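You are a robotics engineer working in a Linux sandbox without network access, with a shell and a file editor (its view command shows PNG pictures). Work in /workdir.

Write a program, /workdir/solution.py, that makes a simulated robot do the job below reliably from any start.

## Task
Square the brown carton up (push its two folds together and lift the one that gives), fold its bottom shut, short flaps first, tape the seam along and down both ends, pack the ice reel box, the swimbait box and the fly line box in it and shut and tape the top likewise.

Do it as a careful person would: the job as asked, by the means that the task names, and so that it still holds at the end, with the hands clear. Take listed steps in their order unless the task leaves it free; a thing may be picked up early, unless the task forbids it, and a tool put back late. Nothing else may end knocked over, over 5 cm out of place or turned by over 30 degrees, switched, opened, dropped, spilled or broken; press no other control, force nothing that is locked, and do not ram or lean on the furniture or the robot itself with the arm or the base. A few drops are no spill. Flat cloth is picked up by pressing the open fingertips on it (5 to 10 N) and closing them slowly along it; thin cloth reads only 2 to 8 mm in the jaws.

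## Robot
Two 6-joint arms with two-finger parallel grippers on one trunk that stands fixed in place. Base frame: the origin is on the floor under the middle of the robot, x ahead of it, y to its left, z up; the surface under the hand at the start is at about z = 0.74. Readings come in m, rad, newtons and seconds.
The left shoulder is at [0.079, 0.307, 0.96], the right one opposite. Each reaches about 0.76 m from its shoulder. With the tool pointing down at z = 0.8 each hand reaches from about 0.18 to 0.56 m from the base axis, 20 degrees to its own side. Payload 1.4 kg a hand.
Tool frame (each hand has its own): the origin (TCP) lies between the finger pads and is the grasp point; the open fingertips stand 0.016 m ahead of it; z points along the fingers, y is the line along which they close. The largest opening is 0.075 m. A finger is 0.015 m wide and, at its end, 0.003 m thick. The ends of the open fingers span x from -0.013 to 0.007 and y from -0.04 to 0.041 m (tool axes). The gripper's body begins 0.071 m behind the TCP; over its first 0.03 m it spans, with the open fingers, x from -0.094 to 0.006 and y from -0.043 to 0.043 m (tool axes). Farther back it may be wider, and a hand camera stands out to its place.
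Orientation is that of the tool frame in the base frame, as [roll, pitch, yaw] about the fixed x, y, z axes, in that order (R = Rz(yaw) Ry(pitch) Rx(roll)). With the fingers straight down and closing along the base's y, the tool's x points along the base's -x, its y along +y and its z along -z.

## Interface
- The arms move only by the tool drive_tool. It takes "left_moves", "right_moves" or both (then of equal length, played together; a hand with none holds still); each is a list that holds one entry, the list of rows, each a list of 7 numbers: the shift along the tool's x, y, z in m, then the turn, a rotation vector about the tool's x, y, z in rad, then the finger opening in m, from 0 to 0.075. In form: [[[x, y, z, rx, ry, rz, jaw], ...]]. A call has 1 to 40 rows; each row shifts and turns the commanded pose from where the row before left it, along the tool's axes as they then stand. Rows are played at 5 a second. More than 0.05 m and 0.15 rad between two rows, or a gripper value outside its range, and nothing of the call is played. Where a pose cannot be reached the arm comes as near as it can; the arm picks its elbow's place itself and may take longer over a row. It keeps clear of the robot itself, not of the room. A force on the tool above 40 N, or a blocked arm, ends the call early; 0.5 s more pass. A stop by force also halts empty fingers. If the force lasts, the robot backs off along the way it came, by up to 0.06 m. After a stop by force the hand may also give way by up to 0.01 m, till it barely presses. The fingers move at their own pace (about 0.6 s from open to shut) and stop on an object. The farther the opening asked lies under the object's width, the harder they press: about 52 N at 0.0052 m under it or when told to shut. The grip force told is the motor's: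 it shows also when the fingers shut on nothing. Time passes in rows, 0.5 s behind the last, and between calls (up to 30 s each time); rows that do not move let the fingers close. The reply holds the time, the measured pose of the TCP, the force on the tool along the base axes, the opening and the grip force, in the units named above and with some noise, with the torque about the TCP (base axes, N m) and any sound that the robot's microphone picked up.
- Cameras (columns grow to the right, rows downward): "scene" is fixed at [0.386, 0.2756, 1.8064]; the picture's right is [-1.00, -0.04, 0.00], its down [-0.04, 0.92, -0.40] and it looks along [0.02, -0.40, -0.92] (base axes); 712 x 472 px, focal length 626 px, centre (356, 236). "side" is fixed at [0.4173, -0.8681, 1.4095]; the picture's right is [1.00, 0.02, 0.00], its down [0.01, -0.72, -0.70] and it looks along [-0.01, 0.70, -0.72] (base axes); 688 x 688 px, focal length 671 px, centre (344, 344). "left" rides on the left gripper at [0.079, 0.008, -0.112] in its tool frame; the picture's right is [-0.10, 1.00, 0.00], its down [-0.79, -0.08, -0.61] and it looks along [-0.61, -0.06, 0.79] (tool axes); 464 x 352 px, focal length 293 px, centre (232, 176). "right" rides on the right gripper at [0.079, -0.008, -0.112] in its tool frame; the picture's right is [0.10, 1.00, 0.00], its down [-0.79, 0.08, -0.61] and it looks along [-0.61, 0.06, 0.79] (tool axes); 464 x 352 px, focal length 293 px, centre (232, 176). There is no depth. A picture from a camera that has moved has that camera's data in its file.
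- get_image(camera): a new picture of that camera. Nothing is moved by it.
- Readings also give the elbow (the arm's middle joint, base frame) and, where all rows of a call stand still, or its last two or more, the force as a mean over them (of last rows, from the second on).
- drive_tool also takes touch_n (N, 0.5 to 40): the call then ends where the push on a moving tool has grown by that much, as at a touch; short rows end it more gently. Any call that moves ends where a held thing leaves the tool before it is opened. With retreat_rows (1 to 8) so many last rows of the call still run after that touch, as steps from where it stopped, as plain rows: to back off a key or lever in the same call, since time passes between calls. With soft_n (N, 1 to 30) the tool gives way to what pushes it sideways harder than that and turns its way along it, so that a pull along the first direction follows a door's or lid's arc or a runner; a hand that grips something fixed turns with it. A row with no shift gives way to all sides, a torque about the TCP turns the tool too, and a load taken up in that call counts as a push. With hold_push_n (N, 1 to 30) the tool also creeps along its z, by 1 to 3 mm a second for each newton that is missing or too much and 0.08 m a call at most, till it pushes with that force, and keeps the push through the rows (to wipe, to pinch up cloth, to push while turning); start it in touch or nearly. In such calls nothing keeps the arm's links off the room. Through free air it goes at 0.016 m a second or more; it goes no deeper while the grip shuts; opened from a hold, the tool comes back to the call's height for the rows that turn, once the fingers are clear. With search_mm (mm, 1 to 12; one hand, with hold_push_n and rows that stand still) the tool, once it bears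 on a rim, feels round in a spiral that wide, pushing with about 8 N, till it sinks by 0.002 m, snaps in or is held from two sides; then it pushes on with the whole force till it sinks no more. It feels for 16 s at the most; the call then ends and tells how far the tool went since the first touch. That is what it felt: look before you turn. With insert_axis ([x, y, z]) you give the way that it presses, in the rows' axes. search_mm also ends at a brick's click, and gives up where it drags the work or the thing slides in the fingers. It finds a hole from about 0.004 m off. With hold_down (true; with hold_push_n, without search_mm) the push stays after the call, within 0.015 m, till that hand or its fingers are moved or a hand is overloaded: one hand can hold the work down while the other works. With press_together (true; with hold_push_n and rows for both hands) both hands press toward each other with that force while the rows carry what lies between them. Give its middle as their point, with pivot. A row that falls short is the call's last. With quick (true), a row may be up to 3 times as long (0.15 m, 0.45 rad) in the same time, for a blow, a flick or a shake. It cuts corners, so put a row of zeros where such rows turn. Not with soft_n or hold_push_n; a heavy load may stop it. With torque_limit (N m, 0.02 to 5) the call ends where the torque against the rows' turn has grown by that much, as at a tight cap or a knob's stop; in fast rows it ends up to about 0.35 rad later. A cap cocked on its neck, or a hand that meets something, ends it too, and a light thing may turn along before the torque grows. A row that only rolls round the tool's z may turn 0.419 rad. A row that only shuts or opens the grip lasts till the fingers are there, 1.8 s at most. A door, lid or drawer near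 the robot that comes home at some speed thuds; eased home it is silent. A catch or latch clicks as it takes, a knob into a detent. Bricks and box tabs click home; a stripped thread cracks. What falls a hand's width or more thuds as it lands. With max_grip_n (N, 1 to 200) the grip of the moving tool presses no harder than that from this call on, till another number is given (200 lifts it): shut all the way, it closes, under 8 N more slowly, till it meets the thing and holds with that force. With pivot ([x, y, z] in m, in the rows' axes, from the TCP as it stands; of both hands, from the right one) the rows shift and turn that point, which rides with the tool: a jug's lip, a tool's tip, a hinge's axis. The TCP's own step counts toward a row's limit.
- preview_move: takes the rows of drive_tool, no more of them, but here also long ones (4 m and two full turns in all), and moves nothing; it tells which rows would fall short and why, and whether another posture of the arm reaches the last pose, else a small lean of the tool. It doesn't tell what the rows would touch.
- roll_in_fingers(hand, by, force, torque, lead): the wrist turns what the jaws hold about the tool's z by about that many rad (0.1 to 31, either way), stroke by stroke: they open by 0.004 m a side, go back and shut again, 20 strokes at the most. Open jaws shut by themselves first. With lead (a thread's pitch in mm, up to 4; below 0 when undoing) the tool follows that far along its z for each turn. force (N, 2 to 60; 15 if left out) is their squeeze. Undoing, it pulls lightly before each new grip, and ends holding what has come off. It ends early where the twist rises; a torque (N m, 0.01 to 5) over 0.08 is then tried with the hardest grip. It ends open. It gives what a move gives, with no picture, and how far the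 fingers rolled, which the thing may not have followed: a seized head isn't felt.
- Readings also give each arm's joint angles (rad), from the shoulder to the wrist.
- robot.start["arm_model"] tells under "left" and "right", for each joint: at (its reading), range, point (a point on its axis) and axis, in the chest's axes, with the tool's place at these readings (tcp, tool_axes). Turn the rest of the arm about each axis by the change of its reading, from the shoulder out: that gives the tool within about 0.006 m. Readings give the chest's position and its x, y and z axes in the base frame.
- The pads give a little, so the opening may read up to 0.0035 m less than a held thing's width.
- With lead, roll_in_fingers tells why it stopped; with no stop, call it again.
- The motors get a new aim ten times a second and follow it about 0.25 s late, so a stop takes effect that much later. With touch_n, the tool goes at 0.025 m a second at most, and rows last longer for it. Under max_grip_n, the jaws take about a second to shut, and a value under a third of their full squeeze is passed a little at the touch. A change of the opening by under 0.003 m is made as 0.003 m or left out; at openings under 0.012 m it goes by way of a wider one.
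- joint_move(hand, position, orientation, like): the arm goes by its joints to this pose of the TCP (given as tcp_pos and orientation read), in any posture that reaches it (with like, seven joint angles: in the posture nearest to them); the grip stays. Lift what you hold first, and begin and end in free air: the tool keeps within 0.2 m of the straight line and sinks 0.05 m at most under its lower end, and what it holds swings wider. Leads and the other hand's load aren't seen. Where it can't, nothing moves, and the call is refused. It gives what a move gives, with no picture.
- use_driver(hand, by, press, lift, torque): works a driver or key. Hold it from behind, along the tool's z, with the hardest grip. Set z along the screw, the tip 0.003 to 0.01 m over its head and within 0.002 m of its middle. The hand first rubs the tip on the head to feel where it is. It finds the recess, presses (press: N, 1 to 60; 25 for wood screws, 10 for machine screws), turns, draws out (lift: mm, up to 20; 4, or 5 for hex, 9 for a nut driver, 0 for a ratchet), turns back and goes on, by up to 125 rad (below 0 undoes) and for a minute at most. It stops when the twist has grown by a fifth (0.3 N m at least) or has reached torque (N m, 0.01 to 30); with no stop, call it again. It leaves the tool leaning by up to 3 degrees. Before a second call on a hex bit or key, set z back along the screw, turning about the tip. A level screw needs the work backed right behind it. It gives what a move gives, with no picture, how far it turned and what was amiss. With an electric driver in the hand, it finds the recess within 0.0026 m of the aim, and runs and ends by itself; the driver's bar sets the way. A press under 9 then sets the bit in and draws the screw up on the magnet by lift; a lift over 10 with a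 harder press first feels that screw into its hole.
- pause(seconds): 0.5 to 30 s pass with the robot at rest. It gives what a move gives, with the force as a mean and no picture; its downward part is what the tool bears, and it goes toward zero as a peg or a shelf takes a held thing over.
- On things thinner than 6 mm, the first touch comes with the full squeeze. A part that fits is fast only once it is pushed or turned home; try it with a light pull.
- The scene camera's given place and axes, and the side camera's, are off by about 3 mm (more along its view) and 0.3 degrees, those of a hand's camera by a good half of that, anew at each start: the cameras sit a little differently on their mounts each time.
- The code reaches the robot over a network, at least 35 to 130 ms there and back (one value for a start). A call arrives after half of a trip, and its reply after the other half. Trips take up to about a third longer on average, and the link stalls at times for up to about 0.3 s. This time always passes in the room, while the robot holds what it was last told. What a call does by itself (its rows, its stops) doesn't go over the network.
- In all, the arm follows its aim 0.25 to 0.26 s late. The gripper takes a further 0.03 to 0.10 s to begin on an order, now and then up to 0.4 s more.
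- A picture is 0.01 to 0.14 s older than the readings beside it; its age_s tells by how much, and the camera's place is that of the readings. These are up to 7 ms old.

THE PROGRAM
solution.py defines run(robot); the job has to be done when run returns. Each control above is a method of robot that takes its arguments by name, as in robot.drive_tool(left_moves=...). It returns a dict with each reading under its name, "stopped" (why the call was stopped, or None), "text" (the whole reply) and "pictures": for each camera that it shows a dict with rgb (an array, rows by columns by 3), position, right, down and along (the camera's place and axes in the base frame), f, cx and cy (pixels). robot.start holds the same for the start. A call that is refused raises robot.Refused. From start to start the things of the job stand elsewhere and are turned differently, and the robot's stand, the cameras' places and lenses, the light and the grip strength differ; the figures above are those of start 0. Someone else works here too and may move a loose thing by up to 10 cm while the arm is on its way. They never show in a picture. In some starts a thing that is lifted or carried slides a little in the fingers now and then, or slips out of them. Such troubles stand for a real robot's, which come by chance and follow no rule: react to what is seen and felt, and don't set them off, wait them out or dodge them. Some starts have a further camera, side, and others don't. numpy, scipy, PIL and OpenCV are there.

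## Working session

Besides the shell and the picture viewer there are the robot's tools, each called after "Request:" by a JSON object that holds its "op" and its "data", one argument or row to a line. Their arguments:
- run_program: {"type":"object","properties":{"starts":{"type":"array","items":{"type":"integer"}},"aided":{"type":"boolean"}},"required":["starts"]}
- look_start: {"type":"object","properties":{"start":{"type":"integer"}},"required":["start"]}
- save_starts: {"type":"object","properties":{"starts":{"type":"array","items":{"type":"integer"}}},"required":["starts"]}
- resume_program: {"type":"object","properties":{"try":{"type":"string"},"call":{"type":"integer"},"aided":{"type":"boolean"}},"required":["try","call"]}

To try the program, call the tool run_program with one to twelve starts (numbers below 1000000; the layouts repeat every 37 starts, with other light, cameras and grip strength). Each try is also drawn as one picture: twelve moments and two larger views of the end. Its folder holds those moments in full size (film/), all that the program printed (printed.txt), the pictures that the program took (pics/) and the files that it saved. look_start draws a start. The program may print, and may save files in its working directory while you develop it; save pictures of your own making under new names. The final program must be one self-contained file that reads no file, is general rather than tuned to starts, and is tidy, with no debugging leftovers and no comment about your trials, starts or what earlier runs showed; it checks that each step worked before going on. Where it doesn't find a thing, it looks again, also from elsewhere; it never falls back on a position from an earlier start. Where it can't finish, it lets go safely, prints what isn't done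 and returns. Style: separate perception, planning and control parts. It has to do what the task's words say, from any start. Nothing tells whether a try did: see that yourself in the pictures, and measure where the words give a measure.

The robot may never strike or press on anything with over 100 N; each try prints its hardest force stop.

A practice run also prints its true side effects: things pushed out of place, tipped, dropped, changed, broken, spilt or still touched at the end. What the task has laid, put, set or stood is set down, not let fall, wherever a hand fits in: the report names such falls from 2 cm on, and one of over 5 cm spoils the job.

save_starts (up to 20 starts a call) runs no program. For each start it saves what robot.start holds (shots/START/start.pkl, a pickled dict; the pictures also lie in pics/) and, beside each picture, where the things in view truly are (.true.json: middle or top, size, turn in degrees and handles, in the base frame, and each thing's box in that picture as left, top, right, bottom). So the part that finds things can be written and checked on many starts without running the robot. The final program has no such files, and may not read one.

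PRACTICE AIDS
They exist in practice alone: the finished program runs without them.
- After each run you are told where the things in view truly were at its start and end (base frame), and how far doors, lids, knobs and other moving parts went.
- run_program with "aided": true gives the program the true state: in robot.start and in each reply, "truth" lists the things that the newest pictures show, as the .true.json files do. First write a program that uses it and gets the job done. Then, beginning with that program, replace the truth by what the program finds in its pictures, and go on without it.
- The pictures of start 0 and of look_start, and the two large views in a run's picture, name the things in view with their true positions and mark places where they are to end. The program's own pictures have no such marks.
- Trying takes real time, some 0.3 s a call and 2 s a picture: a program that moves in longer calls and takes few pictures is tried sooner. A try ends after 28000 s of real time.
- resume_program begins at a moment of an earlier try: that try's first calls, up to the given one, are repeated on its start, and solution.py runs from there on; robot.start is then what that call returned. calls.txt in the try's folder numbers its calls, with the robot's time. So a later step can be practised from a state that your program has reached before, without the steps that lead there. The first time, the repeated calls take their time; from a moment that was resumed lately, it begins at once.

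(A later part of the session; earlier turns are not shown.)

```bash
cd /workdir; ls -la . src dev; wc -l src/* dev/*.py
```

```text
.:
total 156
drwxr-xr-x 11 agent agent   4096 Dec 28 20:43 .
drwxr-xr-x 22 root  root    4096 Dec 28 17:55 ..
drwxr-xr-x  2 agent agent   4096 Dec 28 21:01 dev
drwxr-xr-x  2 agent agent   4096 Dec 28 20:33 exp
drwxr-xr-x  2 agent agent   4096 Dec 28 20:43 old
drwxr-xr-x  2 agent agent   4096 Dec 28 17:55 pics
drwxr-xr-x 46 agent agent   4096 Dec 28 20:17 runs
drwxr-xr-x 39 agent agent   4096 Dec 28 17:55 shots
-rw-r--r--  1 agent agent 104331 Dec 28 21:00 solution.py
drwxr-xr-x  2 agent agent   4096 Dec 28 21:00 src
drwxr-xr-x  3 agent agent   4096 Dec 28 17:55 start0
drwxr-xr-x  2 agent agent   4096 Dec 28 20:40 v

dev:
total 196
drwxr-xr-x  2 agent agent  4096 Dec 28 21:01 .
drwxr-xr-x 11 agent agent  4096 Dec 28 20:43 ..
-rw-r--r--  1 agent agent  1261 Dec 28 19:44 cal1.py
-rw-r--r--  1 agent agent  1885 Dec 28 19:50 cal2.py
-rwxr-xr-x  1 agent agent   725 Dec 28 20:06 crop.py
-rw-r--r--  1 agent agent  1399 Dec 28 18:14 dry.py
-rw-r--r--  1 agent agent   943 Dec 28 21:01 dry_extra.py
-rw-r--r--  1 agent agent  1853 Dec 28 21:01 dryrun.py
-rw-r--r--  1 agent agent  1593 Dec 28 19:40 fake.py
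-rw-r--r--  1 agent agent  1716 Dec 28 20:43 find.py
-rw-r--r--  1 agent agent   685 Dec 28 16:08 fitarm.py
-rw-r--r--  1 agent agent  1240 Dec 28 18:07 handview.py
-rw-r--r--  1 agent agent   629 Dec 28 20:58 items.py
-rw-r--r--  1 agent agent 25253 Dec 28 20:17 lab.py
-rwxr-xr-x  1 agent agent   183 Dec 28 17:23 last.sh
-rw-r--r--  1 agent agent  1803 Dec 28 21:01 lay.pkl
-rw-r--r--  1 agent agent   487 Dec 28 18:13 layouts.py
-rw-r--r--  1 agent agent  2359 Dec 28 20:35 leaf.pkl
-rw-r--r--  1 agent agent  1714 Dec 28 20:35 leaf.py
-rw-r--r--  1 agent agent  1185 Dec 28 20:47 maps.py
-rwxr-xr-x  1 agent agent   416 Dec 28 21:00 mk.sh
-rwxr-xr-x  1 agent agent   650 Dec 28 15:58 mont.py
-rw-r--r--  1 agent agent  1688 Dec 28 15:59 nose.py
-rw-r--r--  1 agent agent   503 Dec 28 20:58 pack.py
-rw-r--r--  1 agent agent   723 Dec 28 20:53 plan.py
-rw-r--r--  1 agent agent  1414 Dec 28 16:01 rect.py
-rw-r--r--  1 agent agent  1034 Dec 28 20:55 roll.py
-rw-r--r--  1 agent agent  1559 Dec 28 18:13 st1.py
-rw-r--r--  1 agent agent   852 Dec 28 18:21 st2.py
-rw-r--r--  1 agent agent  2103 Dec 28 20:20 st3.py
-rw-r--r--  1 agent agent  2523 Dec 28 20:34 st4.py
-rw-r--r--  1 agent agent   918 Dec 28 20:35 st5.py
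-rw-r--r--  1 agent agent   667 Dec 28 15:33 sum.py
-rw-r--r--  1 agent agent   565 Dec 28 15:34 sum2.py
-rw-r--r--  1 agent agent   463 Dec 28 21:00 t.py
-rw-r--r--  1 agent agent    80 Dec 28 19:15 tail.py
-rw-r--r--  1 agent agent   553 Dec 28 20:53 tip.py
-rw-r--r--  1 agent agent  1007 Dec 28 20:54 tip2.py
-rw-r--r--  1 agent agent   545 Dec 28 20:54 tip3.py
-rw-r--r--  1 agent agent   617 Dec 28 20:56 tip4.py
-rw-r--r--  1 agent agent  1511 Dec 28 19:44 vis.py
-rw-r--r--  1 agent agent  6742 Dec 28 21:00 wrap.py

src:
total 136
drwxr-xr-x  2 agent agent  4096 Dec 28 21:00 .
drwxr-xr-x 11 agent agent  4096 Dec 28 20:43 ..
-rw-r--r--  1 agent agent  3758 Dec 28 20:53 10_geometry.py
-rw-r--r--  1 agent agent  4458 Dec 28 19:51 20_arm.py
-rw-r--r--  1 agent agent  8090 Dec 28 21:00 22_shapes.py
-rw-r--r--  1 agent agent  5493 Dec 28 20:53 25_clearance.py
-rw-r--r--  1 agent agent 10478 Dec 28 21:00 30_vision.py
-rw-r--r--  1 agent agent 10140 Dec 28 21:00 32_finding.py
-rw-r--r--  1 agent agent  4951 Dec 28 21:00 40_scene.py
-rw-r--r--  1 agent agent  4634 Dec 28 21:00 42_plan_looks.py
-rw-r--r--  1 agent agent  6103 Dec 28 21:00 43_plan_flat.py
-rw-r--r--  1 agent agent  4190 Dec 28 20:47 44_plan_flaps.py
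-rw-r--r--  1 agent agent  5744 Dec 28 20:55 45_plan_carry.py
-rw-r--r--  1 agent agent  6376 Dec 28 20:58 46_plan_items.py
-rw-r--r--  1 agent agent  3106 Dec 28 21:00 49_plan_places.py
-rw-r--r--  1 agent agent  7721 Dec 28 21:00 60_rig.py
-rw-r--r--  1 agent agent  4791 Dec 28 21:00 62_lookout.py
-rw-r--r--  1 agent agent  7499 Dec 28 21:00 70_job.py
   121 src/10_geometry.py
    88 src/20_arm.py
   190 src/22_shapes.py
   107 src/25_clearance.py
   195 src/30_vision.py
   220 src/32_finding.py
   112 src/40_scene.py
    80 src/42_plan_looks.py
   110 src/43_plan_flat.py
    70 src/44_plan_flaps.py
    96 src/45_plan_carry.py
   118 src/46_plan_items.py
    65 src/49_plan_places.py
   157 src/60_rig.py
    97 src/62_lookout.py
   168 src/70_job.py
    17 dev/cal1.py
    23 dev/cal2.py
     8 dev/crop.py
    20 dev/dry.py
    18 dev/dry_extra.py
    30 dev/dryrun.py
    24 dev/fake.py
    21 dev/find.py
     9 dev/fitarm.py
    19 dev/handview.py
    12 dev/items.py
   368 dev/lab.py
    10 dev/layouts.py
    20 dev/leaf.py
    14 dev/maps.py
    15 dev/mont.py
    32 dev/nose.py
    15 dev/pack.py
    12 dev/plan.py
    22 dev/rect.py
    27 dev/roll.py
    25 dev/st1.py
    12 dev/st2.py
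    27 dev/st3.py
    33 dev/st4.py
    14 dev/st5.py
    12 dev/sum.py
    11 dev/sum2.py
     6 dev/t.py
     4 dev/tail.py
    12 dev/tip.py
    27 dev/tip2.py
    12 dev/tip3.py
    13 dev/tip4.py
    27 dev/vis.py
   107 dev/wrap.py
  3072 total
```

```bash
cd /workdir; cat src/10_geometry.py src/20_arm.py src/22_shapes.py src/25_clearance.py
```

```text
import copy
import functools
import itertools

import cv2
import numpy as np
from scipy import ndimage
from scipy.spatial import ConvexHull
from scipy.spatial.transform import Rotation

# ----------------------------------------------------------------------------------------------
# Geometry: poses are 4 x 4 matrices in the base frame (or stacks of them), lengths in m, angles in rad
# ----------------------------------------------------------------------------------------------

X, Y, Z = np.eye(3)
DEG = np.pi / 180
HANDS = ("left", "right")
SIDE = {"left": 1.0, "right": -1.0}
OTHER = {"left": "right", "right": "left"}


def vec(*values):
    return np.array(values, float)


def unit(v):
    return v / np.linalg.norm(v, axis=-1, keepdims=True)


def dot(a, b):
    return np.sum(a * b, axis=-1)


def cross(a, b):
    return a[..., [1, 2, 0]] * b[..., [2, 0, 1]] - a[..., [2, 0, 1]] * b[..., [1, 2, 0]]


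def wrap(angle, period=2 * np.pi):
    return (angle + period / 2) % period - period / 2


def swung(first, second, angle):
    """The direction that lies so far from the first toward the second, which is square to it."""
    angle = np.asarray(angle)[..., None]
    return np.cos(angle) * first + np.sin(angle) * second


def heading(direction):
    return np.arctan2(direction[..., 1], direction[..., 0])


def rot(rotvec):
    rotvec = np.asarray(rotvec, float)
    if rotvec.ndim == 1:
        return cv2.Rodrigues(rotvec)[0]
    return Rotation.from_rotvec(rotvec.reshape(-1, 3)).as_matrix().reshape(rotvec.shape + (3,))


def rotvec_of(matrix):
    return Rotation.from_matrix(matrix[:3, :3]).as_rotvec()


def pose(position=(0, 0, 0), axes=np.eye(3)):
    result = np.zeros(np.broadcast_shapes(np.shape(position)[:-1], axes.shape[:-2]) + (4, 4))
    result[..., :3, :3], result[..., :3, 3], result[..., 3, 3] = axes, position, 1
    return result


def upright(position, yaw):
    return pose(position, rot(np.asarray(yaw)[..., None] * Z))


def inverse(frame):
    axes = np.swapaxes(frame[..., :3, :3], -1, -2)
    return pose(-dot(axes, frame[..., None, :3, 3]), axes)


def apply(frame, points):
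    """One point, or rows of points, carried from a frame (or from each of a stack) into its parent."""
    points = np.asarray(points, float)
    origin = frame[..., :3, 3] if points.ndim == 1 else frame[..., None, :3, 3]
    return points @ np.swapaxes(frame[..., :3, :3], -1, -2) + origin


def shifted(frame, by):
    return pose(frame[..., :3, 3] + by, frame[..., :3, :3])


def turned(frame, rotvec, about):
    return pose(about, rot(rotvec)) @ shifted(frame, -np.asarray(about))


def between(first, second, share):
    share = np.asarray(share)[..., None]
    turn = rotvec_of(first[:3, :3].T @ second[:3, :3])
    return pose(first[:3, 3] + share * (second[:3, 3] - first[:3, 3]), first[:3, :3] @ rot(share * turn))


def gap(first, second):
    """Distance and angle between two poses."""
    cosine = (np.sum(first[..., :3, :3] * second[..., :3, :3], axis=(-1, -2)) - 1) / 2
    return np.linalg.norm(second[..., :3, 3] - first[..., :3, 3], axis=-1), np.arccos(np.clip(cosine, -1, 1))


def tool_axes(along, toward_camera):
    """Tool orientation with the fingers along one direction and the tool's x nearest to another."""
    y = unit(cross(along, toward_camera))
    z = np.broadcast_to(unit(along), y.shape)
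    return np.stack([cross(y, z), y, z], axis=-1)


def placed(point, axes, at):
    """The pose with these axes that brings one of its own points to a place."""
    return pose(at - dot(axes, np.asarray(point)[..., None, :]), axes)


def grid(*ranges):
    """All combinations of the values, as one flat array for each range."""
    return [values.ravel() for values in np.meshgrid(*ranges, indexing="ij")]


# ----------------------------------------------------------------------------------------------
# The arm's kinematics
# ----------------------------------------------------------------------------------------------

ARM_BASE = {"left": vec(0.06, 0.3, 0.96), "right": vec(0.06, -0.3, 0.96)}
SHOULDER_OFFSET, UPPER_ARM, FOREARM, FOREARM_BEND, WRIST_LINK = 0.02, 0.264, 0.2522, 0.2403, 0.074
WRIST_IN_TOOL = vec(-0.044, 0, -0.1663)
TIP = vec(-0.003, 0, 0.016)
JOINT_LOW = vec(-2.58, -1.535, 0.30, -1.535, -1.535, -2.059)
JOINT_HIGH = vec(2.58, 2.059, 3.054, 1.535, 1.535, 2.059)
SERVO_GIVE = 1 / vec(320, 400, 300, 15, 15, 15)
LINK_GIVE = vec(1.5, 1.7, 0.7, 8, 8, 8) / 1000
LINK_MASSES = vec(1.0, 1.0, 0.35, 0.35, 0.6)


def arm_posture(hand, tool):
    """Joint angles (yaw, shoulder, elbow, wrist pitch, wrist yaw, roll) and the arm's corner points."""
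    centre = apply(tool, WRIST_IN_TOOL)
    yaw = heading(centre - ARM_BASE[hand])
    out = swung(X, Y, yaw)
    along = tool[..., :3, 2]
    pitch = np.arctan2(dot(along, out), along[..., 2]) % (2 * np.pi)
    link, axis = swung(Z, out, pitch), swung(Z, out, pitch - np.pi / 2)
    wrist_yaw = np.arctan2(dot(cross(link, along), axis), dot(link, along))
    roll = np.arctan2(dot(tool[..., :3, 1], axis), -dot(tool[..., :3, 0], axis))
    shoulder = ARM_BASE[hand] + SHOULDER_OFFSET * out
    wrist = centre - WRIST_LINK * link
    span = wrist - shoulder
    cosine = (dot(span, span) - UPPER_ARM ** 2 - FOREARM ** 2) / (2 * UPPER_ARM * FOREARM)
    bend = np.arccos(np.clip(cosine, -1, 1))
    lift = np.arctan2(dot(span, out), span[..., 2]) - np.arctan2(FOREARM * np.sin(bend),
                                                                 UPPER_ARM + FOREARM * np.cos(bend))
    elbow = shoulder + UPPER_ARM * swung(Z, out, lift)
    bend = bend + FOREARM_BEND
    joints = [yaw, lift, bend - 2 * np.maximum(cosine - 1, 0), pitch - lift - bend, wrist_yaw, roll]
    return np.stack(joints, axis=-1), (shoulder, elbow, wrist, centre)


def reach_margin(hand, tool):
    """How far the nearest joint is from its end; below zero where the pose is out of reach."""
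    joints = arm_posture(hand, tool)[0]
    return np.minimum(joints - JOINT_LOW, JOINT_HIGH - joints).min(axis=-1)


def arm_forward(hand, joints):
    """Tool pose for these joint angles, with a point on each joint's axis and the axes."""
    yaw, lift, bend, wrist_pitch, wrist_yaw, roll = np.moveaxis(joints, -1, 0)
    out = swung(X, Y, yaw)
    across = cross(Z, out)
    pitch = lift + bend + wrist_pitch
    link, axis = swung(Z, out, pitch), swung(Z, out, pitch - np.pi / 2)
    shoulder = ARM_BASE[hand] + SHOULDER_OFFSET * out
    elbow = shoulder + UPPER_ARM * swung(Z, out, lift)
    wrist = elbow + FOREARM * swung(Z, out, lift + bend - FOREARM_BEND)
    centre = wrist + WRIST_LINK * link
    along = swung(link, cross(axis, link), wrist_yaw)
    axes = tool_axes(along, swung(-axis, cross(axis, along), roll))
    points = np.stack([shoulder - SHOULDER_OFFSET * out, shoulder, elbow, wrist, centre, centre], axis=-2)
    turns = np.stack([Z + 0 * out, across, across, across, axis, along], axis=-2)
    return placed(WRIST_IN_TOOL, axes, centre), points, turns


def joint_torques(hand, tool, force, point=TIP):
    _, points, turns = arm_forward(hand, arm_posture(hand, tool)[0])
    return dot(cross(turns, apply(tool, point)[..., None, :] - points), np.asarray(force)[..., None, :])


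def bent(hand, tool, change):
    """The tool's pose after small changes of the joint angles."""
    return arm_forward(hand, arm_posture(hand, tool)[0] + change)[0]


def pressing(hand, tool, force, point=TIP):
    """The pose to command so that the soft arm holds the tool here while its point pushes with a force."""
    return bent(hand, tool, joint_torques(hand, tool, force, point) * (SERVO_GIVE + LINK_GIVE))


def sag(hand, tool):
    """How far the arm's own weight bends each joint, unseen by the motors."""
    _, points, turns = arm_forward(hand, arm_posture(hand, tool)[0])
    shoulder, elbow, wrist, centre = np.moveaxis(points, -2, 0)[1:5]
    middles = [(shoulder + elbow) / 2, (elbow + wrist) / 2, 0.3 * wrist + 0.7 * centre, centre,
               apply(tool, (-0.044, 0, -0.09))]
    torques = sum(-9.81 * mass * cross(turns, middle[..., None, :] - points)[..., 2] * (np.arange(6) < link + 2)
                  for link, (mass, middle) in enumerate(zip(LINK_MASSES, middles)))
    return torques * LINK_GIVE


# ----------------------------------------------------------------------------------------------
# Shapes of the things. A carton's frame lies amid its walls, x along the seam, z toward the end at work
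# ----------------------------------------------------------------------------------------------

TABLE = 0.74
BOARD, FLAP = 0.0035, 0.0764
INSIDE = vec(0.22, 0.15)
SIDES = (X, -X, Y, -Y)
SHORTS, LONGS = (0, 1), (2, 3)
SHUT = np.pi / 2
LID = 0.0524
FLAT = 2 * DEG
CARTON, GUN, LEAFLET = "brown carton", "tape gun", "leaflet"
ITEMS = {"ice reel box": ("blue", (0.085, 0.056, 0.04)),
         "fly line box": ("yellow", (0.09, 0.052, 0.035)),
         "swimbait box": ("green", (0.125, 0.045, 0.03))}
HANDLE, ROLL, ROLLER = vec(-0.091, -0.017, 0), vec(0.036, 0.0085, 0), vec(0.1415, -0.0505, 0)
ROLLER_RADIUS, GUN_WEIGHT, GUN_WEIGHT_POINT = 0.012, 4.0, vec(0.02, 0, 0)
GUN_PROPPED = []
CORNERS = np.column_stack(grid(*[[-1, 1]] * 3))


class Block:
    """A box."""

    def __init__(self, frame, size):
        self.frame, self.half = frame, np.asarray(size, float) / 2

    def corners(self):
        return apply(self.frame, CORNERS * self.half)

    def local(self, points):
        return (points - self.frame[:3, 3]) @ self.frame[:3, :3]

    def distance(self, points):
        beyond = np.abs(self.local(points)) - self.half
        outside = np.maximum(beyond, 0)
        return np.sqrt(dot(outside, outside)) + np.minimum(beyond.max(axis=-1), 0)

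    def hides(self, eye, points):
        """Whether the box lies between the eye and each point."""
        start, way = self.local(eye), self.local(points) - self.local(eye) + 1e-12
        first, second = (-self.half - start) / way, (self.half - start) / way
        enters, leaves = np.minimum(first, second).max(axis=-1), np.maximum(first, second).min(axis=-1)
        return (enters < leaves) & (enters < 1) & (leaves > 0)

    def balls(self, pitch=0.04):
        """Balls that fill the box."""
        radius = min(self.half.min(), pitch / 2)
        ticks = [np.linspace(radius - h, h - radius, int(np.ceil(2 * (h - radius) / pitch)) + 1) for h in self.half]
        points = np.column_stack(grid(*ticks))
        return np.column_stack([apply(self.frame, points), np.full(len(points), radius)])

    def rim(self, inset, pitch):
        """Points a little within the box's edges."""
        half = np.maximum(self.half - inset, 0)
        points = np.column_stack(grid(*[np.linspace(-h, h, int(np.ceil(2 * h / pitch)) + 1) for h in half]))
        return apply(self.frame, points[np.isclose(np.abs(points), half).sum(axis=1) >= 2])


def moved(frame, blocks, grown=0.0):
    return [Block(frame @ block.frame, 2 * (block.half + grown)) for block in blocks]


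def disc(middle, radius, height, strips=6):
    size = 2 * radius * np.cos(np.pi / 2 / strips), 2 * radius * np.sin(np.pi / 2 / strips), height
    return [Block(upright(middle, np.pi * k / strips), size) for k in range(strips)]


def crease(side):
    """The middle of the upper crease of the wall that faces this way."""
    return side * (np.append(INSIDE, 0) + BOARD) / 2 + Z * (0.0467 if side[0] else 0.0506)


def span(side):
    return INSIDE[1] if side[0] else INSIDE[0]


def wall(side):
    return Block(pose(crease(side) * (1, 1, 0), np.column_stack([Z, cross(side, Z), side])),
                 (2 * crease(side)[2], span(side), BOARD))


def flap(side, angle, end=1):
    """A flap of the upper (1) or lower (-1) end; its x runs out from the crease and its z faces outward."""
    out, face = swung(end * Z, -side, angle), swung(side, end * Z, angle)
    return Block(pose(crease(side) * (1, 1, end) + out * FLAP / 2, np.column_stack([out, cross(face, out), face])),
                 (FLAP, span(side) - 2 * BOARD, BOARD))


def lying(place, opened):
    """The frame of a carton that lies on a long wall at this place, whose x runs to the fold that lifts."""
    height = BOARD + INSIDE[1] / 2 * np.sin(opened)
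    return place @ pose(height * Z + INSIDE[1] / 2 * np.cos(opened) * X, np.column_stack([X, Z, -Y]))


class Thing:
    """Something on the table: coloured parts to know it by, solid blocks to keep clear of, and its pose."""

    def __init__(self, name, parts, solids):
        self.name, self.parts, self.solids = name, parts, solids
        self.frame = None

    def blocks(self, grown=0.0):
        return [] if self.frame is None else moved(self.frame, self.solids, grown)

    def corners(self):
        return np.vstack([block.corners() for block in self.solids])

    def load(self, grip):
        """The thing as balls in the frame of the tool that holds it so."""
        return np.vstack([block.balls(0.03) for block in moved(inverse(grip), self.solids)])

    def resting(self, frames):
        """These poses, raised or lowered onto the table."""
        return shifted(frames, (TABLE - apply(frames, self.corners())[..., 2].min(axis=-1))[..., None] * Z)


class Carton(Thing):
    """Four walls that may lean, with flaps at both ends; their angles are in the order of SIDES."""

    def __init__(self, lean=FLAT - SHUT, upper=(0, 0, 0, 0), lower=(0, 0, 0, 0), frame=None):
        self.lean, self.upper, self.lower = lean, vec(*upper), vec(*lower)
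        hinge = -INSIDE[1] / 2 * Y
        skew = INSIDE[1] * (swung(Y, -X, lean) - Y)
        self.seats = [shifted(turned(pose(), lean * Z, hinge + side * INSIDE[0] / 2), -skew / 2) if side[0]
                      else pose(skew * side[1] / 2) for side in SIDES]
        solids = [moved(seat, [wall(side), flap(side, high), flap(side, low, -1)])
                  for seat, side, high, low in zip(self.seats, SIDES, upper, lower)]
        super().__init__(CARTON, {"card": sum(solids, [])}, sum(solids, []))
        self.frame = frame

    def changed(self, **changes):
        return Carton(**{"lean": self.lean, "upper": self.upper, "lower": self.lower, "frame": self.frame, **changes})

    def folded(self, flaps, angle):
        return self.changed(upper=np.where(np.isin(range(4), flaps), angle, self.upper))

    def seat(self, index):
        """The frame in which one wall and its flaps lie as they would in a square carton."""
        return self.frame @ self.seats[index]

    def without_flap(self, index):
        return [block for k, block in enumerate(self.blocks()) if k != 3 * index + 1]

    def hull(self):
        low, high = self.corners().min(axis=0), self.corners().max(axis=0)
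        return Block(self.frame @ pose((low + high) / 2), high - low)

    def place(self):
        """Where the lower wall of a lying carton is."""
        return self.frame @ inverse(lying(pose(), self.lean + SHUT))

    def is_flat(self):
        return self.lean < 2 * FLAT - SHUT

    def stands(self):
        return self.frame[2, 2] > 0.7

    def half_turned(self):
        """The same carton, described with its x and y reversed."""
        order = [1, 0, 3, 2]
        return Carton(self.lean, self.upper[order], self.lower[order], self.frame @ pose(axes=rot(np.pi * Z)))

    def other_end(self):
        """The same carton, described with the other end as the one at work."""
        order = [0, 1, 3, 2]
        return Carton(-self.lean, self.lower[order], self.upper[order], self.frame @ pose(axes=rot(np.pi * X)))


def item(name):
    colour, size = ITEMS[name]
    return Thing(name, {colour: [Block(pose(), size)]}, [Block(pose(), size)])


def tape_gun():
    """Its x runs from the handle to the nose; it lies on its steel plate, with z up."""
    handle = Block(pose(HANDLE), (0.125, 0.022, 0.032))
    nose = Block(pose((0.1215, -0.035, 0)), (0.064, 0.055, 0.058))
    return Thing(GUN, {"red": [handle] + disc(ROLL + 0.0225 * Z, 0.0375, 0.003)},
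                 [handle, nose] + disc(ROLL, 0.054, 0.058, strips=3))


def leaflet():
    """A board that leans back from its lower edge, with a stand behind it."""
    up = swung(Z, X, 24 * DEG)
    board = Block(pose(0.1475 * up, np.column_stack([up, Y, cross(up, Y)])), (0.295, 0.42, 0.002))
    return Thing(LEAFLET, {"paper": [board]}, [board, Block(pose((0.145, 0, 0.1)), (0.11, 0.42, 0.2))])


# ----------------------------------------------------------------------------------------------
# The robot's shape and its clearance. Arms are sets of balls, obstacles are blocks
# ----------------------------------------------------------------------------------------------

OPEN = 0.075
FINGER_BALLS = np.array(
    [(x, 0.002, 0.012, 0.004) for x in (-0.009, 0.001)]
    + [(x, 0.003, -0.002, 0.005) for x in (-0.018, -0.008, 0.001)]
    + [(x, 0.005, -0.02, 0.007) for x in (-0.031, -0.016, -0.001)]
    + [(x, 0.008, -0.04, 0.009) for x in (-0.05, -0.027, -0.004)]
    + [(x, 0.011, -0.064, 0.012) for x in (-0.09, -0.062, -0.034, -0.006)])
PALM_BALLS = np.array(
    [(x, y, -0.083, 0.016) for x in (-0.082, -0.044, -0.008) for y in (-0.03, 0, 0.03)]
    + [(-0.044, 0, -0.11, 0.031), (-0.044, 0, -0.14, 0.031), (-0.085, 0, -0.11, 0.018)]
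    + [(x, 0, -0.123, 0.009) for x in (0, 0.02, 0.04, 0.06)] + [(0.085, 0, -0.123, 0.018)])
LINK_RADII = vec(0.036, 0.036, 0.045, 0.04, 0.04, 0.04, 0.04, 0.05, 0.04, 0.04, 0.04, 0.05)
LIMB_ENDS = (15, 30, 39, 42, 47, 49, 55, 59)
FINGERS, PALM, LINKS, UPPER_LINK = slice(0, 30), slice(30, 47), slice(47, 59), slice(55, 59)
TABLE_BLOCK = Block(pose((0.6, 0, TABLE - 0.25)), (1.0, 2.4, 0.5))
TRUNK = [Block(pose((0, 0, 0.83)), (0.32, 0.88, 0.07)), Block(pose((-0.02, 0, 1.3)), (0.09, 0.09, 1.0))]
PLINTHS = [Block(pose(base - 0.06 * Z), (0.09, 0.09, 0.1)) for base in ARM_BASE.values()]


def with_radii(points, radii):
    return np.concatenate([points, np.broadcast_to(radii[:, None], points.shape[:-1] + (1,))], axis=-1)


def moved_balls(frame, balls):
    return with_radii(apply(frame, balls[:, :3]), balls[:, 3])


def arm_balls(hand, tool, opening, load=None):
    """Fingers, palm, links and, last, what the hand carries."""
    finger = FINGER_BALLS + (0, opening / 2, 0, 0)
    joints, (shoulder, elbow, wrist, centre) = arm_posture(hand, tool)
    motor = centre + 0.035 * swung(Z, swung(X, Y, joints[..., 0]), joints[..., 1:4].sum(axis=-1) - np.pi / 2)
    links = [centre, motor] + [wrist + share * (elbow - wrist) for share in np.linspace(0, 1, 6)]
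    links += [elbow + share * (shoulder - elbow) for share in (0.25, 0.5, 0.75, 1)]
    balls = [moved_balls(tool, np.vstack([finger, finger * (1, -1, 1, 1), PALM_BALLS])),
             with_radii(np.stack(links, axis=-2), LINK_RADII)]
    return np.concatenate(balls + ([] if load is None else [moved_balls(tool, load)]), axis=-2)


def clearance(balls, blocks):
    gaps = [(block.distance(balls[..., :3]) - balls[..., 3]).min(axis=-1) for block in blocks]
    return np.min(gaps, axis=0) if gaps else np.ones(balls.shape[:-2])


def spacing(first, second):
    """Smallest gap between two sets of balls."""
    a, b = first[..., :3], second[..., :3]
    squares = dot(a, a)[..., None] + dot(b, b)[..., None, :] - 2 * a @ np.swapaxes(b, -1, -2)
    return (np.sqrt(np.abs(squares)) - first[..., 3, None] - second[..., None, :, 3]).min(axis=(-1, -2))


def own_room(balls):
    """How far an arm and its load stay from the robot's body and from the arm's own upper part."""
    outer = np.delete(balls, np.arange(LINKS.start, LINKS.stop), axis=-2)
    return np.min([clearance(balls, TRUNK), clearance(outer, PLINTHS) - 0.015,
                   spacing(outer, balls[..., UPPER_LINK, :]) - 0.02], axis=0)


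def joint_line(start, end, step=0.04):
    count = int(np.ceil(np.abs((end - start) * (1, 1, 1, 0.6, 0.5, 0.4)).max() / step)) + 1
    return np.linspace(start, end, count + 1)[1:]


def free_path(hand, start, goal, room, wanted=0.025, attempts=1500):
    """Tool poses along a way by the joints that keeps room(tools) over the wanted clearance, or None.

    Close to either end the way may be as tight as that end is.
    """
    ends = [np.clip(arm_posture(hand, tool)[0], JOINT_LOW + 0.02, JOINT_HIGH - 0.02) for tool in (start, goal)]
    tight = [(tool, room(tool) - 0.002) for tool in (start, goal)]

    def is_open(first, second):
        line = joint_line(first, second)
        tools = arm_forward(hand, line)[0]
        need = np.min([least + 0.15 * np.maximum(gap(tools, end)[0] - 0.01, 0) for end, least in tight], axis=0)
        ahead = dot(apply(tools, WRIST_IN_TOOL) - ARM_BASE[hand], swung(X, Y, line[:, 0]))
        return ahead.min() > 0.08 and np.all(room(tools) >= np.minimum(need, wanted))

    random = np.random.default_rng(0)
    trees = [[[end]] for end in ends]
    way = ends if is_open(*ends) else None
    for attempt in range(attempts):
        if way is not None:
            break
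        grown, other = trees[attempt % 2], trees[1 - attempt % 2]
        branch = grown[random.integers(len(grown))]
        step = random.normal(size=6) * (0.5, 0.5, 0.5, 1, 1, 1) - (0, 0.3, 0.2, 0, 0, 0)
        joints = np.clip(branch[-1] + step * random.choice([0.1, 0.3, 0.6]), JOINT_LOW + 0.1, JOINT_HIGH - 0.1)
        if is_open(branch[-1], joints):
            grown.append(branch + [joints])
            for twig in sorted(other, key=lambda b: np.linalg.norm(b[-1] - joints))[:2]:
                if way is None and is_open(joints, twig[-1]):
                    way = (grown[-1] + twig[::-1])[::1 - 2 * (attempt % 2)]
    if way is None:
        return None
    path, here = [], 0
    while here < len(way) - 1:
        there = next(k for k in range(len(way) - 1, here, -1) if k == here + 1 or is_open(way[here], way[k]))
        path += list(arm_forward(hand, joint_line(way[here], way[there]))[0])
        here = there
    return path + [goal]
```

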